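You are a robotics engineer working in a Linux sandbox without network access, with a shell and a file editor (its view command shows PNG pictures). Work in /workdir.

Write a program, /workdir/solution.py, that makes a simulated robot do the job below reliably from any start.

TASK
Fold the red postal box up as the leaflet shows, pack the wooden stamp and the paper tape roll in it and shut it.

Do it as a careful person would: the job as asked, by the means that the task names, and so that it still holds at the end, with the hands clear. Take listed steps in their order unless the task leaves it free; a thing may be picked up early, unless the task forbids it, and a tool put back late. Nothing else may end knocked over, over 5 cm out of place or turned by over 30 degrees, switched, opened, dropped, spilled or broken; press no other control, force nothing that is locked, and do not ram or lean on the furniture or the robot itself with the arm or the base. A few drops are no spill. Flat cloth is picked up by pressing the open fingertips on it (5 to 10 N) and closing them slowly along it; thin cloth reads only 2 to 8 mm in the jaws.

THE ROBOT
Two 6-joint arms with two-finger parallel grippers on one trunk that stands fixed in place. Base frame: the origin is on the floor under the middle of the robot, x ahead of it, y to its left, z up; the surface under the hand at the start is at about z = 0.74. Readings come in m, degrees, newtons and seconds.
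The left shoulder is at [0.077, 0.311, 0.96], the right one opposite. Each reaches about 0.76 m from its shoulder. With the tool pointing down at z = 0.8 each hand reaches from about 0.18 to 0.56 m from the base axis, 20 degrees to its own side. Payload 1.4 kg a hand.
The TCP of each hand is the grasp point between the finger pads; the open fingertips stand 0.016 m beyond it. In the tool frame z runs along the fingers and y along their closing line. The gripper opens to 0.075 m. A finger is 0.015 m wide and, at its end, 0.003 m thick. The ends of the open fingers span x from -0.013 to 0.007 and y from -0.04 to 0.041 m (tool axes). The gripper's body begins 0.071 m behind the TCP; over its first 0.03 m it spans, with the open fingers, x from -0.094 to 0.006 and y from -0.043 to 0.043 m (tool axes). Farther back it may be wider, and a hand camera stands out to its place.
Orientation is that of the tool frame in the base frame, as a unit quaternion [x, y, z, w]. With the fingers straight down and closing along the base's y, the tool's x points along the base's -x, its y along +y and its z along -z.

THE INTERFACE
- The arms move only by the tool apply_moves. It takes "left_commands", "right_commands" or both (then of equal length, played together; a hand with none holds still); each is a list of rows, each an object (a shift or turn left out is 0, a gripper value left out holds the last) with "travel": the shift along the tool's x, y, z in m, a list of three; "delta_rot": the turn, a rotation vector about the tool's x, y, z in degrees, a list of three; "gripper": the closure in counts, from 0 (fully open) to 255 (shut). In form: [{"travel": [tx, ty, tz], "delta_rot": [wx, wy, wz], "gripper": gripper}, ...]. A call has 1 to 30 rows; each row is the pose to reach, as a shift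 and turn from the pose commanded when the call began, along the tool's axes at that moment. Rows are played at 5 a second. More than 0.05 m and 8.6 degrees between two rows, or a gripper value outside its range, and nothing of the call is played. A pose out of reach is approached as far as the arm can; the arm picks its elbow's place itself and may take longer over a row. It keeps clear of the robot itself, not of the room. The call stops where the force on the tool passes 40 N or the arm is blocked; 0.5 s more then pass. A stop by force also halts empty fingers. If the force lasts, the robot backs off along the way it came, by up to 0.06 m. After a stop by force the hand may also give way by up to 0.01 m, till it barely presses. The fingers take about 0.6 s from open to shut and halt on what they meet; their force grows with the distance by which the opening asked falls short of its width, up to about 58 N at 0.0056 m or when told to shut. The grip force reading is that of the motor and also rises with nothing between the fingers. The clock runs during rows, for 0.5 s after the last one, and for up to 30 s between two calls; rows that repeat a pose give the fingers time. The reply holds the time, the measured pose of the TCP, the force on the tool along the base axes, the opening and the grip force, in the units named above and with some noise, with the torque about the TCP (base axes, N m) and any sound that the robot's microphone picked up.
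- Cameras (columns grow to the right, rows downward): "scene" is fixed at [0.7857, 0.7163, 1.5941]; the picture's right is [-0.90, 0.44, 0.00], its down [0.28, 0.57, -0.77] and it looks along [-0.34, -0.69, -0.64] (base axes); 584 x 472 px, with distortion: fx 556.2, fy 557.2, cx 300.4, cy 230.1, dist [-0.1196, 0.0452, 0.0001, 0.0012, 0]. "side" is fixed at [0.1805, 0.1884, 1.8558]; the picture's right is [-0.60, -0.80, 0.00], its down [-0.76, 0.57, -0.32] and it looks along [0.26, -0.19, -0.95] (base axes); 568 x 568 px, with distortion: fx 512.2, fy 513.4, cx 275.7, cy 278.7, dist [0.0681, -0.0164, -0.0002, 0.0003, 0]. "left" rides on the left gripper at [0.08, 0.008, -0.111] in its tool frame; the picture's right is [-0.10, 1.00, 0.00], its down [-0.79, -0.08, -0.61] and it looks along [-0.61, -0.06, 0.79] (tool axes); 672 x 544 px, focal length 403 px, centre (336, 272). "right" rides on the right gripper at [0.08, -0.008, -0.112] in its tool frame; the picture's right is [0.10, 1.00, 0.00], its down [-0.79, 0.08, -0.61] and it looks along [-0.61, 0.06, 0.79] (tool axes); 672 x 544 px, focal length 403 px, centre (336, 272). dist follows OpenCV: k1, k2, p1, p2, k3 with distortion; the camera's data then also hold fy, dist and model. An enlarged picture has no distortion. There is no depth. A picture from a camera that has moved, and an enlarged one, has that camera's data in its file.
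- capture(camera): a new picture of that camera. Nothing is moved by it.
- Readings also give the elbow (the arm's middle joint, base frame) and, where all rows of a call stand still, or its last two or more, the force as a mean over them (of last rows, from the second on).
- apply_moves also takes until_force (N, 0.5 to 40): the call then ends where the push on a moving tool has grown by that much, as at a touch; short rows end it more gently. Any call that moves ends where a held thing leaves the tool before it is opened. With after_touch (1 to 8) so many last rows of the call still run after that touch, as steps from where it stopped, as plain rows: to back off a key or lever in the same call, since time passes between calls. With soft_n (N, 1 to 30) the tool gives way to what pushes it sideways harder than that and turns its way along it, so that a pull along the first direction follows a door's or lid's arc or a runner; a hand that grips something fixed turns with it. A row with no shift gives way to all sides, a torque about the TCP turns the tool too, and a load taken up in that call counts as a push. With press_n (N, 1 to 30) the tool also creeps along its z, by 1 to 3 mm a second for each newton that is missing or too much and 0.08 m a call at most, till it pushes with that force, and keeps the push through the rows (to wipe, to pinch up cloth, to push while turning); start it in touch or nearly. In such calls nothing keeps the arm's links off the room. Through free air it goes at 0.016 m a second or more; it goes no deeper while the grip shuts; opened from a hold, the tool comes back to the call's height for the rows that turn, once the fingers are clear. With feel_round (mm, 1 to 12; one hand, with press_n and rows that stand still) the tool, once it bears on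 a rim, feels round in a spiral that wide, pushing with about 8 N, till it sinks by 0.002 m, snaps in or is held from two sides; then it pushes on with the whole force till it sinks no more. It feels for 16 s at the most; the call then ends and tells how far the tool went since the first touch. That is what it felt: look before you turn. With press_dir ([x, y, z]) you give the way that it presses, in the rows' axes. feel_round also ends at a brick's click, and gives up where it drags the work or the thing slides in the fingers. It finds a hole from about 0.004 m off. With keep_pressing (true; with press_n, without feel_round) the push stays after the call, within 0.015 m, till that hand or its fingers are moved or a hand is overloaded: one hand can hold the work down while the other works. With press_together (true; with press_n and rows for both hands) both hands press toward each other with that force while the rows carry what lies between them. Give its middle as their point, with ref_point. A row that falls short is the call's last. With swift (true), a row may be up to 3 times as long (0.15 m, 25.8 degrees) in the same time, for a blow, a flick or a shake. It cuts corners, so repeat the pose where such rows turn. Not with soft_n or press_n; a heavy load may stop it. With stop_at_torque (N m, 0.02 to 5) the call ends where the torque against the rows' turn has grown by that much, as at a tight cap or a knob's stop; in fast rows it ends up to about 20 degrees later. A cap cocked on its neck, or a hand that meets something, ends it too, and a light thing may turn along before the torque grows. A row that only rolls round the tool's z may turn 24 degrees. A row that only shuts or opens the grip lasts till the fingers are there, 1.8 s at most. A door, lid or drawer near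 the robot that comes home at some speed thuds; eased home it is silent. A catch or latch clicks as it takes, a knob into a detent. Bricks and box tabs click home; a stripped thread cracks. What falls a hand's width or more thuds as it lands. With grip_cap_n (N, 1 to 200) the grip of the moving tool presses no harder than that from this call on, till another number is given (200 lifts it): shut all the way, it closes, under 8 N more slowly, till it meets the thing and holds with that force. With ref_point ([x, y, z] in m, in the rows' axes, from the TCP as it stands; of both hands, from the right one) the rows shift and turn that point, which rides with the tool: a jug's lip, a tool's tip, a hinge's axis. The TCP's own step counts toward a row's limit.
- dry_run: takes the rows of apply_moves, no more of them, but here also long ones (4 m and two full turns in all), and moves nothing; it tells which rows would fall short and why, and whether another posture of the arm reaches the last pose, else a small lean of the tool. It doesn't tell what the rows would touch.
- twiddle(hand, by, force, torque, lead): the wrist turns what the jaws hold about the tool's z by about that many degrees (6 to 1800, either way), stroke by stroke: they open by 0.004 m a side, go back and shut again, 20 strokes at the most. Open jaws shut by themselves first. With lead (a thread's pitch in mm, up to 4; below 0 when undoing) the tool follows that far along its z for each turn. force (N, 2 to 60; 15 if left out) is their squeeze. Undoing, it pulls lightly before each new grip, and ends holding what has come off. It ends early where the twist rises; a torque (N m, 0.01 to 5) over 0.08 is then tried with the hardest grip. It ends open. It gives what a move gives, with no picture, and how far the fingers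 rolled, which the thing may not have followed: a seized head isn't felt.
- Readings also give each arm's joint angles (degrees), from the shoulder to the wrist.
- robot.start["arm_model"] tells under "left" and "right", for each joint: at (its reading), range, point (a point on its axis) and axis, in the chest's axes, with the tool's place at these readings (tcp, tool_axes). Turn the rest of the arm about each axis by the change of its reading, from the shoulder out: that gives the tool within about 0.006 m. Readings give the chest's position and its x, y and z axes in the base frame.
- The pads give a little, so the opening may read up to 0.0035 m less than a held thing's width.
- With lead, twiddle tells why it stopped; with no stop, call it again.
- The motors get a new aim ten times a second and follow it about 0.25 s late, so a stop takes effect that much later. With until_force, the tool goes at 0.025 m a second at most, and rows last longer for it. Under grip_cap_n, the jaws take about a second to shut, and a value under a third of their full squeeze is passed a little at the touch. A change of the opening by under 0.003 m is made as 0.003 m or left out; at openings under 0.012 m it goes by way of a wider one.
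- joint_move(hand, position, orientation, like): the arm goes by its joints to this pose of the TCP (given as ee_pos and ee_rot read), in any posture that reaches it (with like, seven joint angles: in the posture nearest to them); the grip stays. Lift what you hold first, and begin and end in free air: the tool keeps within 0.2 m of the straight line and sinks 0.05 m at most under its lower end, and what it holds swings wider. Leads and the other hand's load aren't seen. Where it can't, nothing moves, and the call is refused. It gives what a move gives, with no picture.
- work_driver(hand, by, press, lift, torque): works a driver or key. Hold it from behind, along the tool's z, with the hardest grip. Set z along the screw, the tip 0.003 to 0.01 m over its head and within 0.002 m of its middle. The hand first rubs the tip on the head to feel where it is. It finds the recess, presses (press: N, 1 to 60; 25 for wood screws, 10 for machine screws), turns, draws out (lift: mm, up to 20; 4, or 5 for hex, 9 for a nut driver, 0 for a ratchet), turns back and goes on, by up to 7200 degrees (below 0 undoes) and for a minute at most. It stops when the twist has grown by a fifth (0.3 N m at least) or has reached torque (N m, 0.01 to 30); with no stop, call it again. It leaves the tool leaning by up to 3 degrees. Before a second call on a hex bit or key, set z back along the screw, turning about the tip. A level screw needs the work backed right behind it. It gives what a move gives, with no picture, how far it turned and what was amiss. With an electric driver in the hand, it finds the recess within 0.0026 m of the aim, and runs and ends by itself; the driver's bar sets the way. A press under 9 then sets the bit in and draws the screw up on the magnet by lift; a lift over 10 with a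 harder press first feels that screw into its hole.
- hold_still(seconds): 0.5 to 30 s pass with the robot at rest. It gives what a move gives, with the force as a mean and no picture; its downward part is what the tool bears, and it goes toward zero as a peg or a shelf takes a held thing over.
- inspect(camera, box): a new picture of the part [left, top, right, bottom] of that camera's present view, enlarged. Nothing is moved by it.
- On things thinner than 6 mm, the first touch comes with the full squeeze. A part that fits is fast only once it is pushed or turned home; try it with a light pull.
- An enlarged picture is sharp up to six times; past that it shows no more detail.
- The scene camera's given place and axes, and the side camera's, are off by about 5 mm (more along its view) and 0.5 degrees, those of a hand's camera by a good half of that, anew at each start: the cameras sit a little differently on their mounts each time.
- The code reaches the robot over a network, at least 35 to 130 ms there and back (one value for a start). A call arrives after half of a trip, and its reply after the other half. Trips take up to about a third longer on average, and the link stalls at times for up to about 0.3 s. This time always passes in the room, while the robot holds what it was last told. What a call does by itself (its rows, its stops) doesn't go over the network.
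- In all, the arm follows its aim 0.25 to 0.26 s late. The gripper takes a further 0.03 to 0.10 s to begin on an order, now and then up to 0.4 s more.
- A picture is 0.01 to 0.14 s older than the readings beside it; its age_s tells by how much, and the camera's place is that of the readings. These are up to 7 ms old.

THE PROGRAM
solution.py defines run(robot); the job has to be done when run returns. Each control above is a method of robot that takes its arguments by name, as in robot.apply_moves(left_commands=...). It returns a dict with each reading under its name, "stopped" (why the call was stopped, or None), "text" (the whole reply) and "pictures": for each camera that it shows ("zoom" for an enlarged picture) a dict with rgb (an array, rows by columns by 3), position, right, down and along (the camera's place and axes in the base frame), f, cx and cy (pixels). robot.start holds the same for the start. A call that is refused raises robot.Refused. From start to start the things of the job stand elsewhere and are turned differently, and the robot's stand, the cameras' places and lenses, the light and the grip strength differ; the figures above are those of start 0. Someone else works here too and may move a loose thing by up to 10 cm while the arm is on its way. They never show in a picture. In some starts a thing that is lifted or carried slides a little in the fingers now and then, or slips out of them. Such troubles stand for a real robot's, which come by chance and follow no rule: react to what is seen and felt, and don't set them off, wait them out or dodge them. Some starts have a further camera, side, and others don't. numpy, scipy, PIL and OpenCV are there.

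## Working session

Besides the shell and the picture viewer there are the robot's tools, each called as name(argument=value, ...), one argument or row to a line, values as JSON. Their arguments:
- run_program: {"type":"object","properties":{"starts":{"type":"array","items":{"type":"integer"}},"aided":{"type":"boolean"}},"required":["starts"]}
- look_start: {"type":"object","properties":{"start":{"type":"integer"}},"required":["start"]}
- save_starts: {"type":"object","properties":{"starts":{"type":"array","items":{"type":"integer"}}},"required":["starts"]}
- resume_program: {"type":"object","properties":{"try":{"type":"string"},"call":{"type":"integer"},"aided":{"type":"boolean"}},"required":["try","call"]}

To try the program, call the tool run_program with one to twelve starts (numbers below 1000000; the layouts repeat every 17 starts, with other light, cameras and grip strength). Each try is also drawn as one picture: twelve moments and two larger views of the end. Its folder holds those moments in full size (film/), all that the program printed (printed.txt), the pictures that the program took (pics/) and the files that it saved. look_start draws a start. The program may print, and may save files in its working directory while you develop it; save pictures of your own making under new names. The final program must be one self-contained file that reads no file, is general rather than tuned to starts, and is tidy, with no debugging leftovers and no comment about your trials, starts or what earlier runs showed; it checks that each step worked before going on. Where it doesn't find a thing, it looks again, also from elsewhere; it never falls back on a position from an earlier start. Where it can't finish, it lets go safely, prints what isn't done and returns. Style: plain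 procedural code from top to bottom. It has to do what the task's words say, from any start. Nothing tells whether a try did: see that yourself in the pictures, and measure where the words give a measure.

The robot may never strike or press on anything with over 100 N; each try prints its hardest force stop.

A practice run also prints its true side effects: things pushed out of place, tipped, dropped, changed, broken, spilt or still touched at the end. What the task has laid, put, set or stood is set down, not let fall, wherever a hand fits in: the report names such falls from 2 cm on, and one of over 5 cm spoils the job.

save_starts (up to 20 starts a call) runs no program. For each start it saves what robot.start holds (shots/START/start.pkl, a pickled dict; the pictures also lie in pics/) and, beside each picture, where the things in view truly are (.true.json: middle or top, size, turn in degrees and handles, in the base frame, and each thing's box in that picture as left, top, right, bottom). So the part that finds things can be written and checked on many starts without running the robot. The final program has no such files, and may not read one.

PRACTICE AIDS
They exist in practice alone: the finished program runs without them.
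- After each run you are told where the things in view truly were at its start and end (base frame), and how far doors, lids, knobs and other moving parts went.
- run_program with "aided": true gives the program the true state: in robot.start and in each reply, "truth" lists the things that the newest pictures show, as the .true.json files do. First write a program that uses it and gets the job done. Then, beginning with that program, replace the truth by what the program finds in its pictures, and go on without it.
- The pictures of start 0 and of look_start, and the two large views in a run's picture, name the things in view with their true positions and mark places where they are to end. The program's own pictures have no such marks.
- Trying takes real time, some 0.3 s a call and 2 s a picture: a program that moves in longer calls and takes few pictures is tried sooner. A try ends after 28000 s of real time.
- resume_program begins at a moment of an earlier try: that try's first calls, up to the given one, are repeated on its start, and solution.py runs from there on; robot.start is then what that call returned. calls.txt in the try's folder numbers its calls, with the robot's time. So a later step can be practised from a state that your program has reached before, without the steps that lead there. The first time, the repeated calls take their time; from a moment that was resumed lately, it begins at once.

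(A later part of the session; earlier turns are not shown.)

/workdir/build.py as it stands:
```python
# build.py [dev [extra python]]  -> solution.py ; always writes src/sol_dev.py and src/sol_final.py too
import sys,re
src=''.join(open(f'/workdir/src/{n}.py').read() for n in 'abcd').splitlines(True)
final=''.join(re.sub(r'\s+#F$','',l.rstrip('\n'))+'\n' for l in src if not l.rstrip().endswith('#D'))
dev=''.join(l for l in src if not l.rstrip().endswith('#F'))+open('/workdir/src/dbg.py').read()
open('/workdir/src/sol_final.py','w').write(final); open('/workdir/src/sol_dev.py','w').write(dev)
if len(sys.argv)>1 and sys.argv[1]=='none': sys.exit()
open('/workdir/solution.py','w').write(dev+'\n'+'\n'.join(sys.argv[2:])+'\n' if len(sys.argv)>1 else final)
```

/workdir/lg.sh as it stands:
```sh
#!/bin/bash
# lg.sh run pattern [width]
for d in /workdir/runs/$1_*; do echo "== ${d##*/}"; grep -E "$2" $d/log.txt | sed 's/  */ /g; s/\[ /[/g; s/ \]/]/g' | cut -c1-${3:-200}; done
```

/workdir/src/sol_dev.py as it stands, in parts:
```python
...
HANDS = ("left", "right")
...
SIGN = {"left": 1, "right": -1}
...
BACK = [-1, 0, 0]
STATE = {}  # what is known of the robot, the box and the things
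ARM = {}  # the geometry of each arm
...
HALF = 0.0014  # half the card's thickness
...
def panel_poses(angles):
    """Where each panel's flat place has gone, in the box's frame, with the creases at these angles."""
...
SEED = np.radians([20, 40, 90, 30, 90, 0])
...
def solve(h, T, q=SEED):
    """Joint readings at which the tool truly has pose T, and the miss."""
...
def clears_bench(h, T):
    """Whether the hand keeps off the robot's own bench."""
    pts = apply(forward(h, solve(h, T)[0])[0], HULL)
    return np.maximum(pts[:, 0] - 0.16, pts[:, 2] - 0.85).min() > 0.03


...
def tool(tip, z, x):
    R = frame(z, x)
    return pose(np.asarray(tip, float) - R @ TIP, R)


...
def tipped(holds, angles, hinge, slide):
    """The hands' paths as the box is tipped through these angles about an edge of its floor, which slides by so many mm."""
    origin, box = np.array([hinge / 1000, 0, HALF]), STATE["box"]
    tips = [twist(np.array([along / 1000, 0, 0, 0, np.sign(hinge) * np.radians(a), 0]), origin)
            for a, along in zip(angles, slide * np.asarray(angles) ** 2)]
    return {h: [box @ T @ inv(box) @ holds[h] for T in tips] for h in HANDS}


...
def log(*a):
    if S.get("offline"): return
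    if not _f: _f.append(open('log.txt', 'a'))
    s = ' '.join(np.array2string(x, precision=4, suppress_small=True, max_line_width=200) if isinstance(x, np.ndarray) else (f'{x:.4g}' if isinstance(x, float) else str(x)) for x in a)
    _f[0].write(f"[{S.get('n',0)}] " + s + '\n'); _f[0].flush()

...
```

run_program(
  starts=[60,61,62,63],
  aided=true,
)

```text
start 60: the program ran to its end; ended at 730 s after 333 calls; force stops 0; side effects: none; picture: runs/065_start60/film.png
truly, at the start (base frame, m): red postal box middle [0.446, -0.043, 0.741], turned -103.0 degrees; wooden stamp middle [0.469, 0.207, 0.749], turned -33.0 degrees; red postal box inside top [0.447, -0.043, 0.743], turned -103.0 degrees; paper tape roll middle [0.451, -0.231, 0.749], turned 103.0 degrees
truly, at the end (base frame, m): red postal box middle [0.32, -0.004, 0.742], turned -91.0 degrees; wooden stamp middle [0.469, 0.207, 0.749], turned -33.0 degrees; red postal box inside top [0.322, -0.004, 0.743], turned -91.0 degrees; paper tape roll middle [0.451, -0.231, 0.749], turned 103.0 degrees; red postal box right side middle [0.319, -0.086, 0.766], turned to 89.0 degrees (shut 90.0, open 0.0); red postal box left side middle [0.321, 0.078, 0.766], turned to 89.0 degrees (shut 90.0, open 0.0); red postal box right front ear middle [0.254, -0.056, 0.766], turned to 89.6 degrees (shut 90.0, open 0.0); red postal box left front ear middle [0.255, 0.049, 0.766], turned to 89.6 degrees (shut 90.0, open 0.0); red postal box right back ear middle [0.385, -0.06, 0.766], turned to 90.4 degrees (shut 90.0, open 0.0); red postal box left back ear middle [0.386, 0.05, 0.766], turned to 90.3 degrees (shut 90.0, open 0.0); red postal box wall top middle [0.254, -0.003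, 0.79], turned to 88.5 degrees (shut 90.0, open 0.0); red postal box inner wall middle [0.258, -0.004, 0.766], turned to 90.6 degrees (shut 90.0, open 0.0); red postal box front wall middle [0.251, -0.003, 0.766], turned to 89.4 degrees (shut 90.0, open 0.0); red postal box right lid wing middle [0.503, -0.101, 0.742], turned to 0.1 degrees (shut 90.0, open 0.0); red postal box left lid wing middle [0.505, 0.089, 0.742], turned to 0.1 degrees (shut 90.0, open 0.0)
truly, parts that move: red postal box right front ear turns from 90 (shut) to 0 (open) degrees: -0 at the start, -61.4 to 157.3 on the way, 89.6 at the end; red postal box right side turns from 90 (shut) to 0 (open) degrees: -0 at the start, -0.1 to 155.5 on the way, 89 at the end; red postal box left front ear turns from 90 (shut) to 0 (open) degrees: -0 at the start, -38.3 to 151.3 on the way, 89.6 at the end; red postal box right back ear turns from 90 (shut) to 0 (open) degrees: 0 at the start, -61.4 to 154.3 on the way, 90.4 at the end; red postal box front wall turns from 90 (shut) to 0 (open) degrees: -0 at the start, -0 to 90.6 on the way, 89.4 at the end; red postal box wall top turns from 90 (shut) to 0 (open) degrees: -0 at the start, -0 to 98.3 on the way, 88.5 at the end; red postal box left side turns from 90 (shut) to 0 (open) degrees: -0 at the start, -0.1 to 149.1 on the way, 89 at the end; red postal box inner wall turns from 90 (shut) to 0 (open) degrees: 0 at the start, 0 to 110.1 on the way, 90.6 at the end
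tip_back: a pose is out of reach
tip_back: a pose is out of reach
tip_back: a pose is out of reach
Stopped: the back panel is not folded. Not done: folding the back ears and wall; folding the flap and the wings; packing the stamp and the tape; shutting the lid

start 61: the program ran to its end; ended at 1234 s after 585 calls; force stops 0; side effects: kit box on the floor; kit stamp on the floor; kit tape on the floor; picture: runs/065_start61/film.png
truly, at the start (base frame, m): red postal box middle [0.394, 0.025, 0.741], turned -73.0 degrees; wooden stamp middle [0.403, 0.278, 0.749], turned 21.0 degrees; red postal box inside top [0.396, 0.025, 0.743], turned -73.0 degrees; paper tape roll middle [0.442, -0.165, 0.749], turned 117.0 degrees; red postal box left side middle [0.363, 0.126, 0.741], turned to -0.0 degrees (shut 90.0, open 0.0); red postal box left front ear middle [0.272, 0.098, 0.741], turned to -0.0 degrees (shut 90.0, open 0.0); red postal box left back ear middle [0.452, 0.153, 0.741], turned to 0.0 degrees (shut 90.0, open 0.0); red postal box left lid wing middle [0.542, 0.17, 0.741], turned to 0.0 degrees (shut 90.0, open 0.0); red postal box front wall middle [0.305, -0.003, 0.741], turned to -0.0 degrees (shut 90.0, open 0.0); red postal box back wall middle [0.483, 0.052, 0.741], turned to -0.0 degrees (shut 90.0, open 0.0); red postal box wall top middle [0.279, -0.011, 0.741], turned to -0.0 degrees (shut 90.0, open 0.0); red postal box inner wall middle [0.253, -0.019, 0.741], turned to -0.0 degrees (shut 90.0, open 0.0); red postal box lid middle [0.567, 0.078, 0.741], turned to -0.0 degrees (shut 90.0, open 0.0); red postal box right side middle [0.425, -0.076, 0.741], turned to -0.0 degrees (shut 90.0, open 0.0); red postal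 box right front ear middle [0.335, -0.104, 0.741], turned to -0.0 degrees (shut 90.0, open 0.0); red postal box right back ear middle [0.514, -0.049, 0.741], turned to 0.0 degrees (shut 90.0, open 0.0)
truly, at the end (base frame, m): red postal box middle [0.387, -0.04, 0.124], turned -176.0 degrees; wooden stamp middle [0.394, -0.205, 0.022], turned 94.0 degrees; paper tape roll middle [0.228, -0.488, 0.022], turned -116.0 degrees
truly, parts that move: red postal box left side turns from 90 (shut) to 0 (open) degrees: -0 at the start, -0.1 to 153.8 on the way, 89.5 at the end; red postal box left front ear turns from 90 (shut) to 0 (open) degrees: -0 at the start, -55.1 to 153.9 on the way, 89.6 at the end; red postal box left back ear turns from 90 (shut) to 0 (open) degrees: 0 at the start, -55.1 to 155.2 on the way, 90.3 at the end; red postal box left lid wing turns from 90 (shut) to 0 (open) degrees: 0 at the start, 0 to 153.8 on the way, 88.6 at the end; red postal box front wall turns from 90 (shut) to 0 (open) degrees: -0 at the start, -0 to 90.6 on the way, 89.4 at the end; red postal box back wall turns from 90 (shut) to 0 (open) degrees: -0 at the start, -1.1 to 90.5 on the way, 0 at the end; red postal box wall top turns from 90 (shut) to 0 (open) degrees: -0 at the start, -0 to 98.2 on the way, 89 at the end; red postal box inner wall turns from 90 (shut) to 0 (open) degrees: -0 at the start, -0 to 110.4 on the way, 90.2 at the end
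Stopped: the box cannot be made out. Not done: shutting the lid

start 62: the program ran to its end; ended at 1089 s after 550 calls; force stops 0; side effects: none; picture: runs/065_start62/film.png
truly, at the start (base frame, m): red postal box middle [0.365, -0.066, 0.741], turned -98.0 degrees; wooden stamp middle [0.341, 0.121, 0.749], turned 8.0 degrees; red postal box inside top [0.367, -0.066, 0.743], turned -98.0 degrees; paper tape roll middle [0.344, -0.369, 0.749], turned 75.0 degrees; red postal box left front ear middle [0.286, 0.052, 0.741], turned to -0.0 degrees (shut 90.0, open 0.0); red postal box front wall middle [0.273, -0.053, 0.741], turned to -0.0 degrees (shut 90.0, open 0.0); red postal box wall top middle [0.245, -0.049, 0.741], turned to -0.0 degrees (shut 90.0, open 0.0); red postal box inner wall middle [0.219, -0.046, 0.741], turned to 0.0 degrees (shut 90.0, open 0.0); red postal box left side middle [0.38, 0.039, 0.741], turned to -0.0 degrees (shut 90.0, open 0.0); red postal box right side middle [0.35, -0.171, 0.741], turned to -0.0 degrees (shut 90.0, open 0.0); red postal box right back ear middle [0.442, -0.183, 0.741], turned to 0.0 degrees (shut 90.0, open 0.0); red postal box right front ear middle [0.256, -0.157, 0.741], turned to -0.0 degrees (shut 90.0, open 0.0); red postal box left back ear middle [0.471, 0.026, 0.741], turned to 0.0 degrees (shut 90.0, open 0.0); red postal box back wall middle [0.457, -0.079, 0.741], turned to -0.0 degrees (shut 90.0, open 0.0); red postal box right lid wing middle [0.534, -0.186, 0.741], turned to 0.0 degrees (shut 90.0, open 0.0); red postal box lid middle [0.544, -0.091, 0.741], turned to 0.0 degrees (shut 90.0, open 0.0)
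truly, at the end (base frame, m): red postal box middle [0.33, -0.001, 0.741], turned -91.0 degrees; wooden stamp middle [0.34, 0.029, 0.752], turned -46.0 degrees; red postal box inside top [0.332, -0.001, 0.743], turned -91.0 degrees; red postal box left side middle [0.332, 0.081, 0.766], turned to 89.6 degrees (shut 90.0, open 0.0); red postal box right side middle [0.328, -0.083, 0.766], turned to 89.6 degrees (shut 90.0, open 0.0); red postal box left lid wing middle [0.336, 0.074, 0.768], turned to 94.2 degrees (shut 90.0, open 0.0); red postal box right lid wing middle [0.332, -0.078, 0.768], turned to 91.3 degrees (shut 90.0, open 0.0); red postal box left front ear middle [0.266, 0.053, 0.766], turned to 89.6 degrees (shut 90.0, open 0.0); red postal box right front ear middle [0.263, -0.052, 0.766], turned to 89.6 degrees (shut 90.0, open 0.0); red postal box left back ear middle [0.397, 0.052, 0.766], turned to 90.0 degrees (shut 90.0, open 0.0); red postal box right back ear middle [0.395, -0.057, 0.766], turned to 89.5 degrees (shut 90.0, open 0.0); red postal box wall top middle [0.264, 0.001, 0.79], turned to 87.2 degrees (shut 90.0, open 0.0); red postal box lid middle [0.336, -0.001, 0.786], turned to 93.5 degrees (shut 90.0, open 0.0); red postal box inner wall middle [0.268, 0.0, 0.766], turned to 92.0 degrees (shut 90.0, open 0.0); red postal box front wall middle [0.261, 0.001, 0.766], turned to 89.4 degrees (shut 90.0, open 0.0); red postal box lid flap middle [0.272, 0.0, 0.763], turned to 86.5 degrees (shut 90.0, open 0.0)
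truly, parts that move: red postal box left front ear turns from 90 (shut) to 0 (open) degrees: -0 at the start, -29.9 to 152.6 on the way, 89.6 at the end; red postal box front wall turns from 90 (shut) to 0 (open) degrees: -0 at the start, -0 to 90.6 on the way, 89.4 at the end; red postal box wall top turns from 90 (shut) to 0 (open) degrees: -0 at the start, -0 to 98.4 on the way, 87.2 at the end; red postal box inner wall turns from 90 (shut) to 0 (open) degrees: 0 at the start, 0 to 110.9 on the way, 92 at the end; red postal box left side turns from 90 (shut) to 0 (open) degrees: -0 at the start, -0.1 to 147.2 on the way, 89.6 at the end; red postal box right side turns from 90 (shut) to 0 (open) degrees: -0 at the start, -0.1 to 156.1 on the way, 89.6 at the end; red postal box right back ear turns from 90 (shut) to 0 (open) degrees: 0 at the start, -63.2 to 156.8 on the way, 89.5 at the end; red postal box right front ear turns from 90 (shut) to 0 (open) degrees: -0 at the start, -63.2 to 157.1 on the way, 89.6 at the end
The box is folded, packed and shut.

start 63: the program ran to its end; ended at 1117 s after 566 calls; force stops 0; side effects: none; picture: runs/065_start63/film.png
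truly, at the start (base frame, m): red postal box middle [0.376, -0.19, 0.741], turned -80.0 degrees; wooden stamp middle [0.394, 0.104, 0.749], turned -7.0 degrees; red postal box inside top [0.378, -0.19, 0.743], turned -80.0 degrees; paper tape roll middle [0.38, -0.372, 0.749], turned 86.0 degrees; red postal box left front ear middle [0.264, -0.104, 0.741], turned to -0.0 degrees (shut 90.0, open 0.0); red postal box left side middle [0.357, -0.086, 0.741], turned to -0.0 degrees (shut 90.0, open 0.0); red postal box right front ear middle [0.302, -0.311, 0.741], turned to -0.0 degrees (shut 90.0, open 0.0); red postal box wall top middle [0.257, -0.212, 0.741], turned to -0.0 degrees (shut 90.0, open 0.0); red postal box front wall middle [0.284, -0.207, 0.741], turned to -0.0 degrees (shut 90.0, open 0.0); red postal box inner wall middle [0.231, -0.217, 0.741], turned to 0.0 degrees (shut 90.0, open 0.0); red postal box left back ear middle [0.448, -0.07, 0.741], turned to 0.0 degrees (shut 90.0, open 0.0); red postal box right side middle [0.395, -0.294, 0.741], turned to -0.0 degrees (shut 90.0, open 0.0); red postal box right back ear middle [0.486, -0.277, 0.741], turned to 0.0 degrees (shut 90.0, open 0.0); red postal box back wall middle [0.468, -0.173, 0.741], turned to -0.0 degrees (shut 90.0, open 0.0); red postal box left lid wing middle [0.54, -0.064, 0.741], turned to 0.0 degrees (shut 90.0, open 0.0); red postal box lid middle [0.554, -0.158, 0.741], turned to 0.0 degrees (shut 90.0, open 0.0)
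truly, at the end (base frame, m): red postal box middle [0.336, 0.0, 0.741], turned -92.0 degrees; wooden stamp middle [0.344, 0.032, 0.752], turned -46.0 degrees; red postal box inside top [0.338, 0.0, 0.743], turned -92.0 degrees; paper tape roll middle [0.344, -0.035, 0.752], turned 140.0 degrees; red postal box left side middle [0.34, 0.082, 0.766], turned to 89.6 degrees (shut 90.0, open 0.0); red postal box right side middle [0.333, -0.082, 0.766], turned to 89.6 degrees (shut 90.0, open 0.0); red postal box left lid wing middle [0.343, 0.077, 0.768], turned to 89.8 degrees (shut 90.0, open 0.0); red postal box right lid wing middle [0.337, -0.077, 0.768], turned to 91.5 degrees (shut 90.0, open 0.0); red postal box left front ear middle [0.273, 0.055, 0.766], turned to 89.6 degrees (shut 90.0, open 0.0); red postal box right front ear middle [0.268, -0.05, 0.766], turned to 89.6 degrees (shut 90.0, open 0.0); red postal box right back ear middle [0.4, -0.057, 0.766], turned to 89.5 degrees (shut 90.0, open 0.0); red postal box left back ear middle [0.405, 0.052, 0.766], turned to 89.5 degrees (shut 90.0, open 0.0); red postal box wall top middle [0.27, 0.003, 0.79], turned to 89.5 degrees (shut 90.0, open 0.0); red postal box lid middle [0.342, 0.0, 0.786], turned to 93.8 degrees (shut 90.0, open 0.0); red postal box inner wall middle [0.274, 0.003, 0.766], turned to 89.7 degrees (shut 90.0, open 0.0); red postal box front wall middle [0.267, 0.003, 0.766], turned to 89.4 degrees (shut 90.0, open 0.0)
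truly, parts that move: red postal box left front ear turns from 90 (shut) to 0 (open) degrees: -0 at the start, -28.1 to 153.4 on the way, 89.6 at the end; red postal box left side turns from 90 (shut) to 0 (open) degrees: -0 at the start, -0.2 to 146.8 on the way, 89.6 at the end; red postal box right front ear turns from 90 (shut) to 0 (open) degrees: -0 at the start, -38.3 to 156.1 on the way, 89.6 at the end; red postal box wall top turns from 90 (shut) to 0 (open) degrees: -0 at the start, -0 to 98.3 on the way, 89.5 at the end; red postal box front wall turns from 90 (shut) to 0 (open) degrees: -0 at the start, -0 to 90.6 on the way, 89.4 at the end; red postal box inner wall turns from 90 (shut) to 0 (open) degrees: 0 at the start, 0 to 110.2 on the way, 89.7 at the end; red postal box left back ear turns from 90 (shut) to 0 (open) degrees: 0 at the start, -28 to 153.5 on the way, 89.5 at the end; red postal box right side turns from 90 (shut) to 0 (open) degrees: -0 at the start, -0.1 to 149.1 on the way, 89.6 at the end
The box is folded, packed and shut.
```

```bash
cd /workdir && ./lg.sh 065 "AGAIN|LOOK|FAILED|STOPPED|GAVE|DO carry" 130 | sed -E 's/LOOK fit [0-9.]+ box/  /; s/ t=[0-9]+ ERR [^ ]+//; s/^\[[0-9]+\]//' | awk '/AGAIN/{printf "\n%s",$0; next} /==/{printf "\n%s\n",$0; next} {printf " |%s",$0}' | sed 's/  */ /g'
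```

```text
== 065_start60
 | 0.385,-0.001,-0.1 right side=86 right front ear=-14 right back ear=-13 
 AGAIN right side 86.35 | 0.385,-0.002,0.0 right side=91 right front ear=-32 right back ear=-31 | 0.385,-0.001,0.1 left side=88 left front ear=-13 left back ear=-13 
 AGAIN left side 88.11 | 0.385,-0.001,0.0 left side=89 left front ear=-18 left back ear=-17 | 0.386,-0.002,0.0 right front ear=89 
 AGAIN right front ear 88.65 | 0.386,-0.003,-0.0 right front ear=91 | 0.386,-0.001,0.3 left front ear=87 
 AGAIN left front ear 86.69 | 0.386,-0.001,0.3 left front ear=89 left side:81(+4) | 0.386,-0.001,0.3 front=30 right back ear:-25(-7)
 AGAIN front 30.46 | 0.384,-0.001,0.5 front=32 right back ear:-25(-6) | STOPPED stopped in row 3 (right hand): the held thing left the tool; the commanded pose is now the measured one | 0.387,-0.003,1.9 front=89 top=90 inner=90 top:94(-4) inner:85(+5) right back ear:-26 | DO carry | 0.335,-0.000,0.8 right back ear:-26(-4) | 0.335,-0.000,0.7 right back ear=87 
 AGAIN right back ear 87.36 | 0.335,-0.001,0.1 right back ear=90 | 0.334,-0.001,0.4 left back ear=86 
 AGAIN left back ear 86.46 | 0.334,-0.001,0.6 left back ear=92 | FAILED a pose is out of reach | 0.335,-0.001,0.6 back=-1 | FAILED a pose is out of reach | 0.334,-0.000,0.4 back=-1 | FAILED a pose is out of reach | 0.334,-0.002,0.2 back=-1 | GAVE UP the back panel is not folded
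== 065_start61
 | 0.388,-0.001,-3.3 right side=87 right front ear=-9 right back ear=-10 
 AGAIN right side 87.46 | 0.388,-0.000,-3.3 right side=88 right front ear=-12 right back ear=-13 | 0.387,-0.001,-3.4 left side=87 left front ear=-9 left back ear=-8 
 AGAIN left side 86.76 | 0.388,-0.001,-3.4 left side=91 left front ear=-25 left back ear=-25 | DO carry | 0.387,0.000,0.1 | 0.387,-0.001,-0.0 right front ear=87 right side:80(+6)
 AGAIN right front ear 86.98 | 0.387,-0.002,-0.2 right front ear=88 right side:78(+8) | 0.387,-0.000,-0.1 left front ear=88 right side:78(+7)
 AGAIN left front ear 87.74 | 0.386,-0.000,-0.1 left front ear=90 right side:78(+6) | 0.388,-0.000,-0.7 front=30 left back ear:-20(-5)
 AGAIN front 29.62 | 0.388,-0.002,-1.1 front=32 left back ear:-20(-4) | STOPPED stopped in row 3 (right hand): the held thing left the tool; the commanded pose is now the measured one | STOPPED stopped in row 1 (right hand): the held thing left the tool; the commanded pose is now the measured one | 0.389,-0.003,-1.0 front=89 top=90 inner=90 | DO carry | 0.334,0.001,-0.1 | 0.334,0.001,-0.2 right back ear=88 
 AGAIN right back ear 87.78 | 0.333,0.001,-0.2 right back ear=91 | 0.332,-0.000,-0.3 left back ear=87 
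 AGAIN left back ear 87.11 | 0.333,0.001,0.6 left back ear=90 | 0.332,0.002,0.4 back=28 
 AGAIN back 28.01 | 0.330,0.003,0.1 back=30 | 0.329,0.001,0.3 flap=86 back=27 
 AGAIN flap 86.29 | 0.330,0.000,0.2 flap=86 back=27 | 0.331,0.001,0.6 right wing=90 back=25 
 AGAIN right wing 90.39 | 0.332,0.000,0.3 right wing=93 back=26 | 0.329,-0.001,-0.3 left wing=92 back=26 
 AGAIN left wing 91.63 | 0.330,-0.000,-0.4 left wing=92 back=25 | 0.330,-0.002,-0.2 | 0.311,0.011,1.2 back=53 lid=54 flap=86 | 0.133,0.195,-20.4 back=111 lid=54 flap=87 back:0(+111) lid:66(-12) flap:97(- | 0.126,0.209,-11.1 back=117 lid=54 flap=87 back:0(+117) lid:66(-12) flap:97(- | 0.139,0.187,5.2 back=108 lid=54 flap=87 back:0(+108) lid:66(-12) flap:97(-10 | GAVE UP the box cannot be made out
== 065_start62
 | 0.383,-0.000,-0.2 right side=88 right front ear=-13 right back ear=-14 
 AGAIN right side 87.75 | 0.383,-0.001,-0.0 right side=92 right front ear=-32 right back ear=-33 | 0.384,-0.001,-0.2 left side=87 left front ear=-8 left back ear=-8 
 AGAIN left side 86.8 | 0.383,-0.001,-0.3 left side=88 left front ear=-13 left back ear=-14 | 0.384,-0.002,-0.3 right front ear=88 right side:86(+5)
 AGAIN right front ear 88.24 | 0.383,-0.003,-0.3 right front ear=91 right side:84(+5) | 0.383,-0.001,-0.3 left front ear=87 
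 AGAIN left front ear 86.63 | 0.384,0.000,-0.1 left front ear=89 | 0.384,-0.000,-0.0 front=30 left side:88(-4) right back ear:-26(-7)
 AGAIN front 30 | 0.384,-0.002,-0.1 front=32 right back ear:-26(-6) | 0.385,-0.002,0.8 front=89 top=90 inner=90 right back ear:-26(-5) | DO carry | 0.333,-0.000,0.3 right back ear:-26(-4) | 0.333,-0.001,-0.5 right back ear=86 
 AGAIN right back ear 85.95 | 0.333,-0.000,-0.6 right back ear=91 | 0.332,0.000,0.3 left back ear=88 
 AGAIN left back ear 88 | 0.332,0.000,-0.3 left back ear=94 | 0.333,0.000,-0.4 back=28 
 AGAIN back 27.9 | 0.333,0.000,-0.4 back=29 | 0.332,-0.009,1.8 flap=68 back=27 | DO carry | 0.333,-0.002,-0.1 
 AGAIN flap 67.52 | 0.333,-0.003,-0.4 flap=68 back=26 | 0.332,-0.004,0.7 right wing=88 back=25 
 AGAIN right wing 87.8 | 0.333,-0.004,0.7 right wing=92 back=25 | 0.330,-0.006,0.3 left wing=93 back=26 
 AGAIN left wing 92.88 | 0.333,-0.005,0.6 left wing=95 back=26 | 0.333,-0.006,0.7 | 0.329,0.001,-1.0 back=90 lid=92 flap=85 
== 065_start63
 | 0.380,0.000,0.8 right side=86 right front ear=-13 right back ear=-13 
 AGAIN right side 85.55 | 0.381,-0.000,0.8 right side=88 right front ear=-17 right back ear=-17 | 0.381,-0.001,0.7 left side=87 left front ear=-8 left back ear=-9 
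 AGAIN left side 86.54 | 0.381,-0.001,0.7 left side=87 left front ear=-12 left back ear=-14 | 0.381,-0.003,0.6 right front ear=88 
 AGAIN right front ear 87.55 | 0.382,-0.003,0.5 right front ear=91 right side:80(+4) | 0.381,-0.001,0.7 left front ear=87 
 AGAIN left front ear 86.89 | 0.380,-0.001,0.6 left front ear=90 | 0.383,-0.002,0.3 front=31 right side:88(-6)
 AGAIN front 30.94 | 0.383,-0.001,0.3 front=33 | STOPPED stopped in row 3 (right hand): the held thing left the tool; the commanded pose is now the measured one | STOPPED stopped in row 3 (right hand): the held thing left the tool; the commanded pose is now the measured one | 0.386,-0.004,0.5 front=89 top=90 inner=90 | DO carry | 0.337,-0.003,-0.1 | 0.337,-0.003,-0.5 right back ear=86 
 AGAIN right back ear 86.18 | 0.336,-0.003,-0.4 right back ear=90 | 0.337,-0.004,-0.6 left back ear=88 
 AGAIN left back ear 88.11 | 0.336,-0.004,0.4 left back ear=90 | 0.337,-0.003,0.5 back=27 
 AGAIN back 27.15 | 0.338,-0.005,0.7 back=30 | 0.337,-0.012,2.6 flap=65 back=26 | DO carry | 0.333,-0.002,0.1 
 AGAIN flap 65.41 | 0.331,-0.002,0.0 flap=67 back=26 | 0.331,-0.001,0.1 right wing=88 back=25 
 AGAIN right wing 87.96 | 0.331,-0.001,0.0 right wing=92 back=25 | 0.329,-0.001,-1.0 left wing=90 back=25 
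 AGAIN left wing 89.93 | 0.330,-0.001,-0.9 left wing=90 back=26 | 0.330,-0.001,-0.8 | 0.331,0.003,-2.0 back=89 lid=92 flap=85 
```

```bash
cd /workdir && f() { sed 's/  */ /g; s/\[ /[/g; s/ \]/]/g' | sed -E 's/ F \[[^]]*\]//g; s/ op 0.0//g' | cut -c1-250; }; sed -n '/STEP make_lid/,/AGAIN right wing/p' runs/065_start61/log.txt | f | head -14; echo; sed -n '/STEP close_lid/,$p' runs/065_start61/log.txt | f; echo; grep -E "DO tip_back" -A4 runs/065_start60/log.txt | f | head -6; grep -E "cal " runs/065_start60/log.txt
```

```text
[357] STEP make_lid
[357] DO fold_lid_panel right flap
[361] box=0.343,0.013,3,t20 backwall=29 l tip [195.6 20.2 22.2] lag [-0.6 -1.8 0.1] r tip [280.1 -51.6 7.9] lag [1.1 -0. 1.6]
[363] box=0.348,0.011,3,t29 lidflap=29 Llidwing=2 l tip [195.4 20.8 -0.2] lag [-2.6 -1.2 -2.2] r tip [283.3 -50.4 2.8] lag [4.3 1.2 -3.4]
[369] 47/8.1:55 55/8.0:65 71/8.0:82 91/7.2:108 109/6.4:115 153/3.7:154 r tip [221.2 -45.1 21.] lag [-20.4 6.9 -3.8] box=0.348,0.010,3,t29 lidflap=154 [0.0002 0.0002]
[371] r tip [225.4 -50.4 17.2] lag [-16. 1.6 -7.6]
[378] LOOK fit 0.92 box 0.329,0.001,0.3 flap=86 back=27 t=796 ERR 0.0,1.2,-0.4 
[378] AGAIN flap 86.29
[378] DO fold_lid_panel right flap
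[382] box=0.343,0.010,3,t18 lidflap=84 l tip [194.8 22.6 22.8] lag [-1.4 0.6 0.8] r tip [267.5 -52.1 17.8] lag [-0. -0.2 0.]
[384] box=0.348,0.009,3,t28 l tip [189. 28. -1.9] lag [-9. 6. -3.9] r tip [267.6 -51.9 17.8] lag [0.1 -0.1 -0.]
[390] 90/1.0:110 98/1.2:112 103/1.5:115 106/2.0:117 111/2.3:124 118/2.3:128 r tip [240.2 -50.8 26.7] lag [-0.6 1.3 1.9] box=0.349,0.009,3,t28 lidflap=128 [-0.0001 -0.0002]
[392] lidflap=140 r tip [236.5 -51.4 20.5] lag [-4.7 0.6 -4.3]
[399] LOOK fit 0.91 box 0.330,0.000,0.2 flap=86 back=27 t=834 ERR -0.7,1.3,-0.4 

[526] STEP close_lid
[526] DO shut left
[530] box=0.339,0.010,2,t0 Llidwing=91 r tip [-69.5 -67. 47.4] lag [-3.5 -1. -2.6] l tip [203.3 7.4 65.] lag [-0.2 -2.1 1.2] op 74.9
[532] box=0.338,0.010,3,t0 lid=64 l tip [-51.4 23.3 88.] lag [-1.1 0.8 -1.2] op 74.9 r tip [-69.9 -66.8 47.5] lag [-3.9 -0.8 -2.5]
[537] box=0.337,0.011,3,t0 backwall=90 l tip [-52. 24.2 87.1] lag [-1.7 1.7 -2.1] op 74.9 r tip [80.1 31.9 -2.1] lag [-5.9 -4.1 -7.1]
[538] [1.5, 0, -1.5] box=0.336,0.010,5,t0 backwall=87 lidflap=96 l tip [-34.2 23. 87.8] lag [4.7 0.5 1.9] op 51.2 [-4.2 -0.1 -1.8]
[539] [3, 0, -1.5] lidflap=120 l tip [-25.9 22.6 88.4] lag [8.5 0.1 5.] op 40.6 [-7.7 0.7 -4.9]
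[540] [3, 0, -3] lidflap=122 lid=76 l tip [-31.2 23. 67.9] lag [8.7 0.4 2.9] op 40.6 [-7.9 0.1 -2.5]
[541] [3, 0, -4.5] box=0.336,0.011,4,t0 l tip [-31.4 24.9 65.1] lag [8.5 2.4 0.1] op 40.6 [-7.7 -2. 0.5]
[542] lidflap=97 lid=77 l tip [-35.8 25.2 75.] lag [5.9 2.6 -2.3] op 47.7 r tip [80.2 32. -2.] lag [-5.8 -4. -7.]
[543] box=0.330,0.018,4,t0 backwall=90 lid=93 lidflap=88 Rbackear=90 l tip [-47. 32.2 49.9] lag [-2.6 9.7 -5.2] op 47.0 r tip [80.4 32. -2.2] lag [-5.6 -4. -7.2]
[551] LOOK fit 0.82 box 0.311,0.011,1.2 back=53 lid=54 flap=86 t=1112 ERR 1.3,-0.6,-0.5 
[551] DO shut left
[555] box=0.319,0.021,4,t0 lidflap=85 lid=54 Lbackear=89 r tip [-72.7 -67. 47.6] lag [-6.7 -1. -2.4] l tip [44.4 21.7 144.2] lag [-0.6 -1.2 0.3] op 74.9
[556] box=0.318,0.022,5,t0 lid=60 Lbackear=94 l tip [-4.8 14.9 110.9] lag [45.4 -7.7 21.6] op 74.9 r tip [-72.4 -67.4 47.6] lag [-6.4 -1.4 -2.4]
[561] box=0.292,0.014,8,t0 backwall=70 Llidwing=89 Lbackear=99 Rbackear=101 Rlidwing=91 l tip [-28.4 10.8 101.6] lag [21.9 -11.7 12.4] op 74.9 r tip [79.9 32.9 -1.9] lag [-6.1 -3.1 -6.9]
[562] [1.5, 0, -1.5] box=0.260,0.009,9,t0 lidflap=110 lid=69 backwall=48 Lbackear=91 Rbackear=92 l tip [-20.1 11.9 98.2] lag [18.8 -10.6 12.3] op 49.6 [-18.2 11. -12.2]
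[563] [3, 0, -1.5] box=0.249,0.010,8,t0 lid=65 lidflap=105 backwall=47 l tip [-15.7 17. 95.8] lag [18.8 -5.5 12.3] op 41.0 [-17.9 6.2 -12.2]
[564] [3, 0, -3] box=0.248,0.010,8,t0 lid=73 lidflap=94 backwall=44 Lbackear=93 l tip [-15.7 20.2 81.4] lag [24.2 -2.4 16.4] op 41.0 [-23.5 2.8 -15.9]
[565] [3, 0, -4.5] Rbackear=94 l tip [-16. 20.5 81.1] lag [23.9 -2.1 16.1] op 41.3 [-23.2 2.3 -15.4]
[566] [3, 0, -6] Lbackear=94 l tip [-16. 21. 80.8] lag [23.9 -1.6 15.8] op 41.3 [-23.2 1.7 -14.9]
[567] [3, 0, -7.5] Rbackear=97 l tip [-16.5 21.1 80.3] lag [23.4 -1.4 15.4] op 41.3 [-22.8 1.3 -14.3]
[568] box=0.179,0.007,4,t1 lid=62 lidflap=85 Lbackear=90 backwall=17 Rbackear=91 l tip [-32.4 22.4 76.9] lag [9.3 -0.1 -0.3] op 47.4 r tip [80.1 32.9 -1.9] lag [-5.9 -3.1 -6.9]
[569] box=0.169,0.010,5,t2 lid=70 lidflap=99 backwall=2 l tip [-18.3 30.6 53.3] lag [26.1 8.1 -1.9] op 47.7 r tip [80.1 32.9 -1.9] lag [-5.9 -3.1 -6.9]
[571] KEY heard thud, thud
[577] low fit 0
[577] LOOK fit 0.00 box 0.133,0.195,-20.4 back=111 lid=54 flap=87 t=1168 ERR -254.1,-234.1,67.9 back:0(+111) lid:66(-12) flap:97(-10)
[580] low fit 0
[580] LOOK fit 0.00 box 0.126,0.209,-11.1 back=117 lid=54 flap=87 t=1189 ERR -267.7,-241.3,77.3 back:0(+117) lid:66(-12) flap:97(-10)
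[583] low fit 0
[583] LOOK fit 0.00 box 0.139,0.187,5.2 back=108 lid=54 flap=87 t=1209 ERR -245.4,-229.1,93.5 back:0(+108) lid:66(-12) flap:97(-10)
[583] GAVE UP the box cannot be made out

[301] DO tip_back
[305] box=0.322,-0.003,0,t0 Lbackear=90 l tip [40.6 81.5 20.9] lag [-1.4 -0.8 -0.8] op 2.2 r tip [42.3 -78.5 20.5] lag [0.3 3.8 -1.3] op 2.2
[305] FAILED a pose is out of reach
[311] LOOK fit 0.89 box 0.335,-0.001,0.6 back=-1 t=688 ERR 1.8,-0.3,-0.3 
[311] DO tip_back
[315] box=0.321,-0.003,0,t0 l tip [41.5 80.8 20.6] lag [-0.5 -1.5 -1.1] op 2.2 r tip [42.2 -79.6 22.6] lag [0.2 2.7 0.8] op 2.2
[21] cal 1.135 8 [ 0.4626 -0.0381] -12.57
[67] cal 1.348 22 [ 0.3849 -0.0016] -0.06289
```

View /workdir/runs/065_start61/film.png

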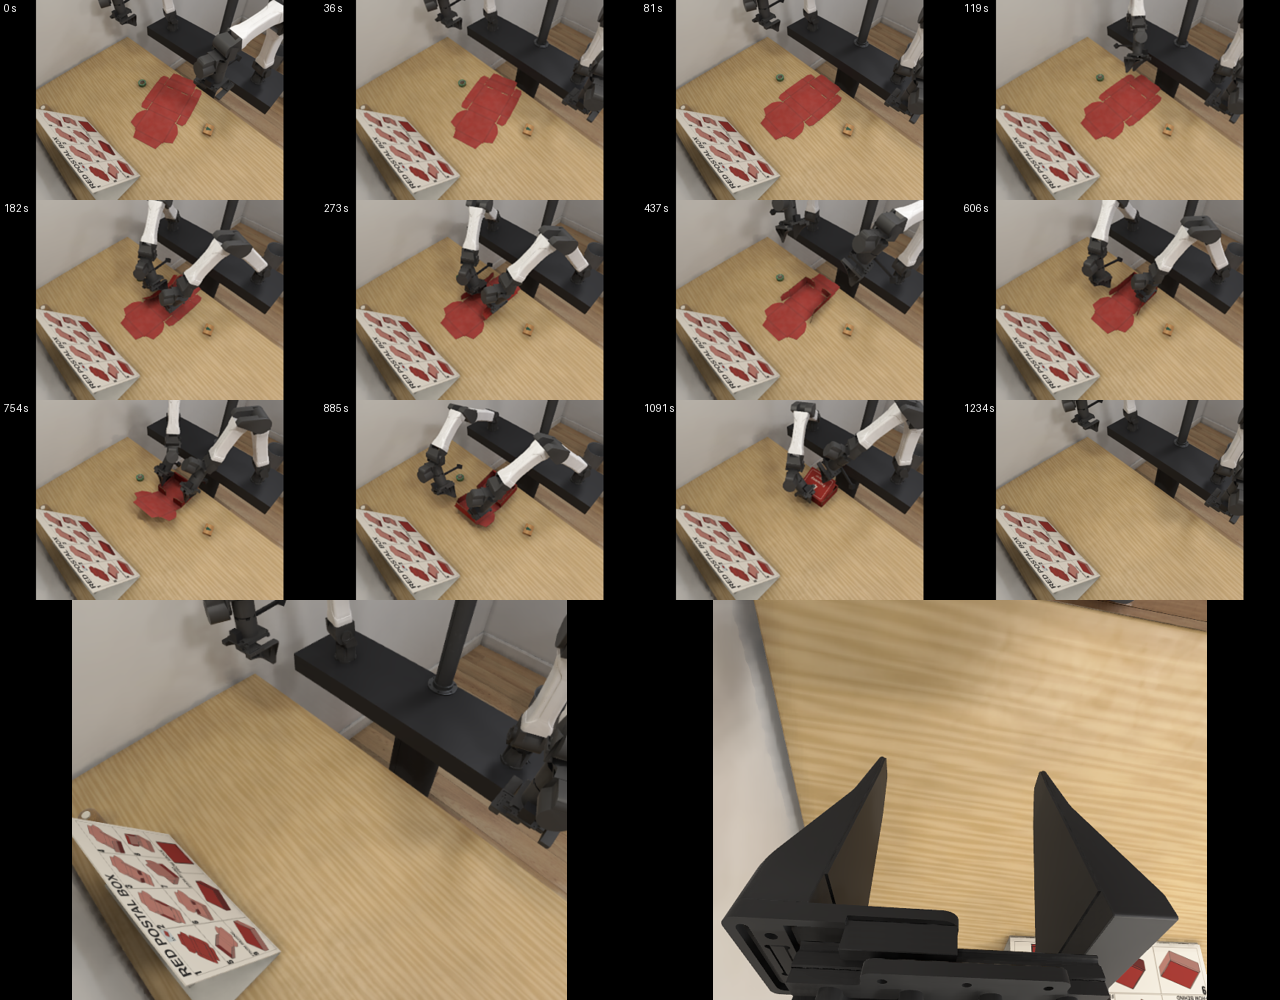

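```bash
cd /workdir && python3 build.py none && cat > e26.py <<'E'
import sys,pickle,glob,re,numpy as np
sys.path.insert(0,'src')
import sol_dev as M
from sol_dev import *
def load(d,n):
    st=pickle.load(open(f'{d}/st/{n}.pkl','rb')); STATE.clear(); STATE.update(st['S'],offline=True); ARM.update(st['ARM'])
def sides(x,pitch):
    holds, p = {}, np.radians(pitch)
    for h, s in SIGN.items():
        as_if_flat = tool([x / 1000, s * 0.102, HALF], (np.sin(p), -s * np.cos(p), 0), BACK)
        holds[h] = STATE["box"] @ panel_poses({h + " side": 88})[h + " side"] @ as_if_flat
    return holds
def margins(paths):
    out=[]
    for h,P in paths.items():
        q=SEED; ms=[]
        for T in P:
            q,miss=solve(h,T,q); lo,hi=ARM[h]["range"].T
            m=np.degrees(np.minimum(q-lo,hi-q)); ms.append((m.min(),m.argmin(),miss*1000,np.degrees(q[2])))
        k=int(np.argmin([m[0]-m[2] for m in ms])); out.append(f"{h[0]} row{k} j{ms[k][1]} m={ms[k][0]:.1f} miss={ms[k][2]:.1f} elb={min(m[3] for m in ms):.0f}")
    return ' | '.join(out)
if __name__=="__main__":
  for d in sorted(glob.glob('runs/057_*')+glob.glob('runs/065_*')+glob.glob('runs/059_*')):
    L=open(d+'/log.txt').read()
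    n=re.search(r'\[(\d+)\] DO tip_back',L).group(1); load(d,n)
    a=margins(tipped(sides(42,42),np.linspace(0,72,13),69.2,-65/72**2))
    n=re.search(r'\[(\d+)\] DO tip_front',L).group(1); load(d,n)
    b=margins(tipped(sides(36,-5),np.linspace(0,68,13),-69.2,52/68**2))
    print(d[5:],a,'   FRONT',b)
  print(np.degrees(ARM['left']['range']).round())
E
python3 e26.py
```

```text
057_start35 l row12 j3 m=3.8 miss=0.0 elb=56 | r row12 j3 m=5.7 miss=0.0 elb=56    FRONT l row0 j3 m=27.8 miss=0.0 elb=67 | r row12 j2 m=29.9 miss=0.0 elb=69
057_start36 l row12 j3 m=3.4 miss=0.0 elb=54 | r row12 j3 m=4.2 miss=0.0 elb=57    FRONT l row12 j2 m=28.3 miss=0.0 elb=70 | r row0 j3 m=28.9 miss=0.0 elb=70
057_start37 l row12 j3 m=5.1 miss=0.0 elb=55 | r row12 j3 m=4.8 miss=0.0 elb=56    FRONT l row12 j2 m=29.1 miss=0.0 elb=68 | r row0 j3 m=29.4 miss=0.0 elb=68
057_start38 l row12 j3 m=7.0 miss=0.0 elb=54 | r row12 j3 m=5.1 miss=0.0 elb=56    FRONT l row12 j2 m=29.4 miss=0.0 elb=71 | r row12 j2 m=28.6 miss=0.0 elb=67
057_start39 l row12 j3 m=11.6 miss=0.0 elb=58 | r row12 j3 m=8.4 miss=0.0 elb=57    FRONT l row12 j2 m=28.6 miss=0.0 elb=69 | r row12 j2 m=29.9 miss=0.0 elb=69
057_start40 l row12 j3 m=3.4 miss=0.0 elb=57 | r row12 j3 m=3.9 miss=0.0 elb=55    FRONT l row0 j3 m=27.9 miss=0.0 elb=69 | r row12 j2 m=29.2 miss=0.0 elb=70
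057_start41 l row12 j3 m=1.8 miss=0.0 elb=55 | r row12 j3 m=2.3 miss=0.0 elb=56    FRONT l row0 j3 m=27.1 miss=0.0 elb=69 | r row0 j3 m=26.9 miss=0.0 elb=69
057_start42 l row12 j3 m=6.8 miss=0.0 elb=56 | r row12 j3 m=4.2 miss=0.0 elb=56    FRONT l row12 j2 m=29.5 miss=0.0 elb=68 | r row0 j3 m=28.8 miss=0.0 elb=68
057_start44 l row12 j3 m=1.0 miss=0.0 elb=53 | r row12 j3 m=12.1 miss=0.0 elb=59    FRONT l row0 j3 m=26.5 miss=0.0 elb=67 | r row12 j2 m=29.6 miss=0.0 elb=69
057_start45 l row12 j3 m=7.2 miss=0.0 elb=59 | r row12 j3 m=3.2 miss=0.0 elb=55    FRONT l row12 j2 m=29.0 miss=0.0 elb=68 | r row0 j3 m=28.6 miss=0.0 elb=69
057_start46 l row12 j3 m=7.2 miss=0.0 elb=57 | r row12 j3 m=4.4 miss=0.0 elb=56    FRONT l row12 j2 m=29.3 miss=0.0 elb=68 | r row12 j2 m=29.0 miss=0.0 elb=68
057_start50 l row12 j3 m=2.6 miss=0.0 elb=56 | r row12 j3 m=6.8 miss=0.0 elb=56    FRONT l row0 j3 m=26.2 miss=0.0 elb=67 | r row0 j3 m=30.2 miss=0.0 elb=66
059_start56 l row12 j3 m=10.5 miss=0.0 elb=56 | r row12 j3 m=7.0 miss=0.0 elb=55    FRONT l row12 j2 m=28.1 miss=0.0 elb=70 | r row12 j2 m=30.3 miss=0.0 elb=68
065_start60 l row12 j3 m=3.5 miss=0.0 elb=57 | r row12 j3 m=0.0 miss=9.2 elb=53    FRONT l row0 j3 m=27.7 miss=0.0 elb=69 | r row0 j3 m=23.5 miss=0.0 elb=66
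065_start61 l row12 j3 m=2.5 miss=0.0 elb=55 | r row12 j3 m=10.0 miss=0.0 elb=55    FRONT l row0 j3 m=26.0 miss=0.0 elb=66 | r row12 j2 m=30.0 miss=0.0 elb=68
065_start62 l row12 j3 m=6.2 miss=0.0 elb=57 | r row12 j3 m=3.7 miss=0.0 elb=56    FRONT l row12 j2 m=28.7 miss=0.0 elb=69 | r row0 j3 m=28.1 miss=0.0 elb=68
065_start63 l row12 j3 m=5.4 miss=0.0 elb=54 | r row12 j3 m=3.6 miss=0.0 elb=54    FRONT l row12 j2 m=29.6 miss=0.0 elb=70 | r row12 j2 m=28.0 miss=0.0 elb=70
[[-148.  173.]
 [ -88.  118.]
 [   2.  175.]
 [ -88.   88.]
 [   2.  178.]
 [-118.  118.]]
```

```bash
cd /workdir && cat > e27.py <<'E'
from e26 import *
import collections
R=collections.defaultdict(list)
for d in sorted(glob.glob('runs/057_*')+glob.glob('runs/065_*')+glob.glob('runs/059_*')):
    marks=[(int(m.group(1)),m.group(2)) for m in re.finditer(r'\[(\d+)\] (DO .*|LOOK|STEP)',open(d+'/log.txt').read())]
    per={}
    for f in glob.glob(d+'/st/*.pkl'):
        n=int(f.split('/')[-1][:-4]); st=pickle.load(open(f,'rb'))
        name=[m for k,m in marks if k<n]
        name=name[-1] if name else 'start'
        for h in HANDS:
            q=st['S']['aim'][h]; lo,hi=st['ARM'][h]['range'].T; lo=lo.copy(); lo[2]=0.2
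            m=np.degrees(np.minimum(q-lo,hi-q))
            k=(name,h[0])
            if k not in per or m.min()<per[k][0]: per[k]=(m.min(),int(m.argmin()))
    for k,v in per.items(): R[k].append(v)
for k,v in sorted(R.items()):
    v=sorted(v)
    if v[0][0]<14: print(k,' '.join(f'{a:.0f}(j{j})' for a,j in v[:8]),' median %.0f'%v[len(v)//2][0])
for d in ['runs/065_start60','runs/057_start44','runs/057_start39']:
    L=open(d+'/log.txt').read()
    n=re.search(r'\[(\d+)\] DO tip_back',L).group(1); load(d,n)
    for pitch,slide,top in ((42,-65,72),(47,-65,72),(52,-65,72),(42,-50,72),(42,-80,72),(42,-65,66)):
        print(d[5:],pitch,slide,top,margins(tipped(sides(42,pitch),np.linspace(0,top,13),69.2,slide/72**2)),[clears_bench(h,T) for h,T in sides(42,pitch).items()])
E
python3 e27.py
```

```text
('DO carry', 'l') 11(j3) 11(j3) 12(j3) 13(j3) 13(j3) 15(j3) 17(j3) 23(j3)  median 24
('DO fold_ear left front', 'l') 11(j3) 11(j3) 12(j3) 12(j3) 12(j3) 13(j3) 13(j3) 14(j3)  median 15
('DO fold_ear left front', 'r') 6(j3) 9(j3) 10(j3) 11(j3) 12(j3) 12(j3) 12(j3) 12(j3)  median 12
('DO fold_ear right front', 'l') 8(j3) 8(j3) 9(j3) 10(j3) 10(j3) 10(j3) 10(j3) 12(j3)  median 12
('DO fold_ear right front', 'r') 9(j3) 12(j3) 14(j3) 14(j3) 14(j3) 15(j3) 15(j3) 15(j3)  median 15
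('DO fold_side left', 'l') 13(j3) 13(j3) 15(j3) 16(j3) 16(j3) 16(j3) 18(j3) 20(j3)  median 21
('DO tip_back', 'l') 1(j3) 2(j3) 2(j3) 3(j3) 3(j3) 3(j3) 4(j3) 5(j3)  median 5
('DO tip_back', 'r') 2(j3) 3(j3) 3(j3) 3(j3) 4(j3) 4(j3) 4(j3) 4(j3)  median 5
('DO tip_front', 'l') 10(j3) 11(j3) 12(j3) 12(j3) 12(j3) 13(j3) 13(j3) 14(j3)  median 15
('DO tip_front', 'r') 8(j3) 12(j3) 13(j3) 13(j3) 14(j3) 14(j3) 14(j3) 14(j3)  median 14
('STEP', 'l') 8(j3) 8(j3) 8(j3) 8(j3) 9(j3) 9(j3) 9(j3) 10(j3)  median 11
('STEP', 'r') 5(j3) 8(j3) 9(j3) 9(j3) 9(j3) 10(j3) 10(j3) 10(j3)  median 10
('start', 'l') 7(j3) 7(j3) 11(j3) 12(j3) 13(j3) 14(j3) 16(j3) 16(j3)  median 16
('start', 'r') 7(j3) 14(j3) 16(j3) 16(j3) 17(j3) 17(j3) 17(j3) 18(j3)  median 18
065_start60 42 -65 72 l row12 j3 m=3.5 miss=0.0 elb=57 | r row12 j3 m=0.0 miss=9.2 elb=53 [np.False_, np.False_]
065_start60 47 -65 72 l row12 j3 m=11.0 miss=0.0 elb=65 | r row12 j3 m=6.2 miss=0.0 elb=62 [np.False_, np.False_]
065_start60 52 -65 72 l row12 j3 m=18.0 miss=0.0 elb=73 | r row12 j3 m=13.4 miss=0.0 elb=70 [np.False_, np.False_]
065_start60 42 -50 72 l row12 j3 m=0.0 miss=6.7 elb=48 | r row12 j3 m=0.0 miss=41.2 elb=42 [np.False_, np.False_]
065_start60 42 -80 72 l row12 j3 m=7.5 miss=0.0 elb=64 | r row12 j3 m=2.6 miss=0.0 elb=61 [np.False_, np.False_]
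065_start60 42 -65 66 l row12 j3 m=10.8 miss=0.0 elb=64 | r row12 j3 m=5.9 miss=0.0 elb=61 [np.False_, np.False_]
057_start44 42 -65 72 l row12 j3 m=1.0 miss=0.0 elb=53 | r row12 j3 m=12.1 miss=0.0 elb=59 [np.True_, np.True_]
057_start44 47 -65 72 l row12 j3 m=8.9 miss=0.0 elb=62 | r row12 j3 m=19.3 miss=0.0 elb=67 [np.True_, np.True_]
057_start44 52 -65 72 l row12 j3 m=16.1 miss=0.0 elb=70 | r row12 j3 m=26.0 miss=0.0 elb=74 [np.True_, np.False_]
057_start44 42 -50 72 l row12 j3 m=0.0 miss=24.9 elb=42 | r row12 j3 m=7.6 miss=0.0 elb=50 [np.True_, np.True_]
057_start44 42 -80 72 l row12 j3 m=5.3 miss=0.0 elb=61 | r row12 j3 m=15.9 miss=0.0 elb=66 [np.True_, np.True_]
057_start44 42 -65 66 l row12 j3 m=8.6 miss=0.0 elb=60 | r row12 j3 m=19.0 miss=0.0 elb=66 [np.True_, np.True_]
057_start39 42 -65 72 l row12 j3 m=11.6 miss=0.0 elb=58 | r row12 j3 m=8.4 miss=0.0 elb=57 [np.True_, np.True_]
057_start39 47 -65 72 l row12 j3 m=18.9 miss=0.0 elb=67 | r row12 j3 m=15.8 miss=0.0 elb=66 [np.True_, np.True_]
057_start39 52 -65 72 l row12 j3 m=25.8 miss=0.0 elb=74 | r row12 j3 m=22.7 miss=0.0 elb=73 [np.True_, np.True_]
057_start39 42 -50 72 l row12 j3 m=7.0 miss=0.0 elb=50 | r row12 j3 m=3.6 miss=0.0 elb=48 [np.True_, np.True_]
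057_start39 42 -80 72 l row12 j3 m=15.5 miss=0.0 elb=66 | r row12 j3 m=12.3 miss=0.0 elb=64 [np.True_, np.True_]
057_start39 42 -65 66 l row12 j3 m=18.7 miss=0.0 elb=65 | r row12 j3 m=15.6 miss=0.0 elb=64 [np.True_, np.True_]
```

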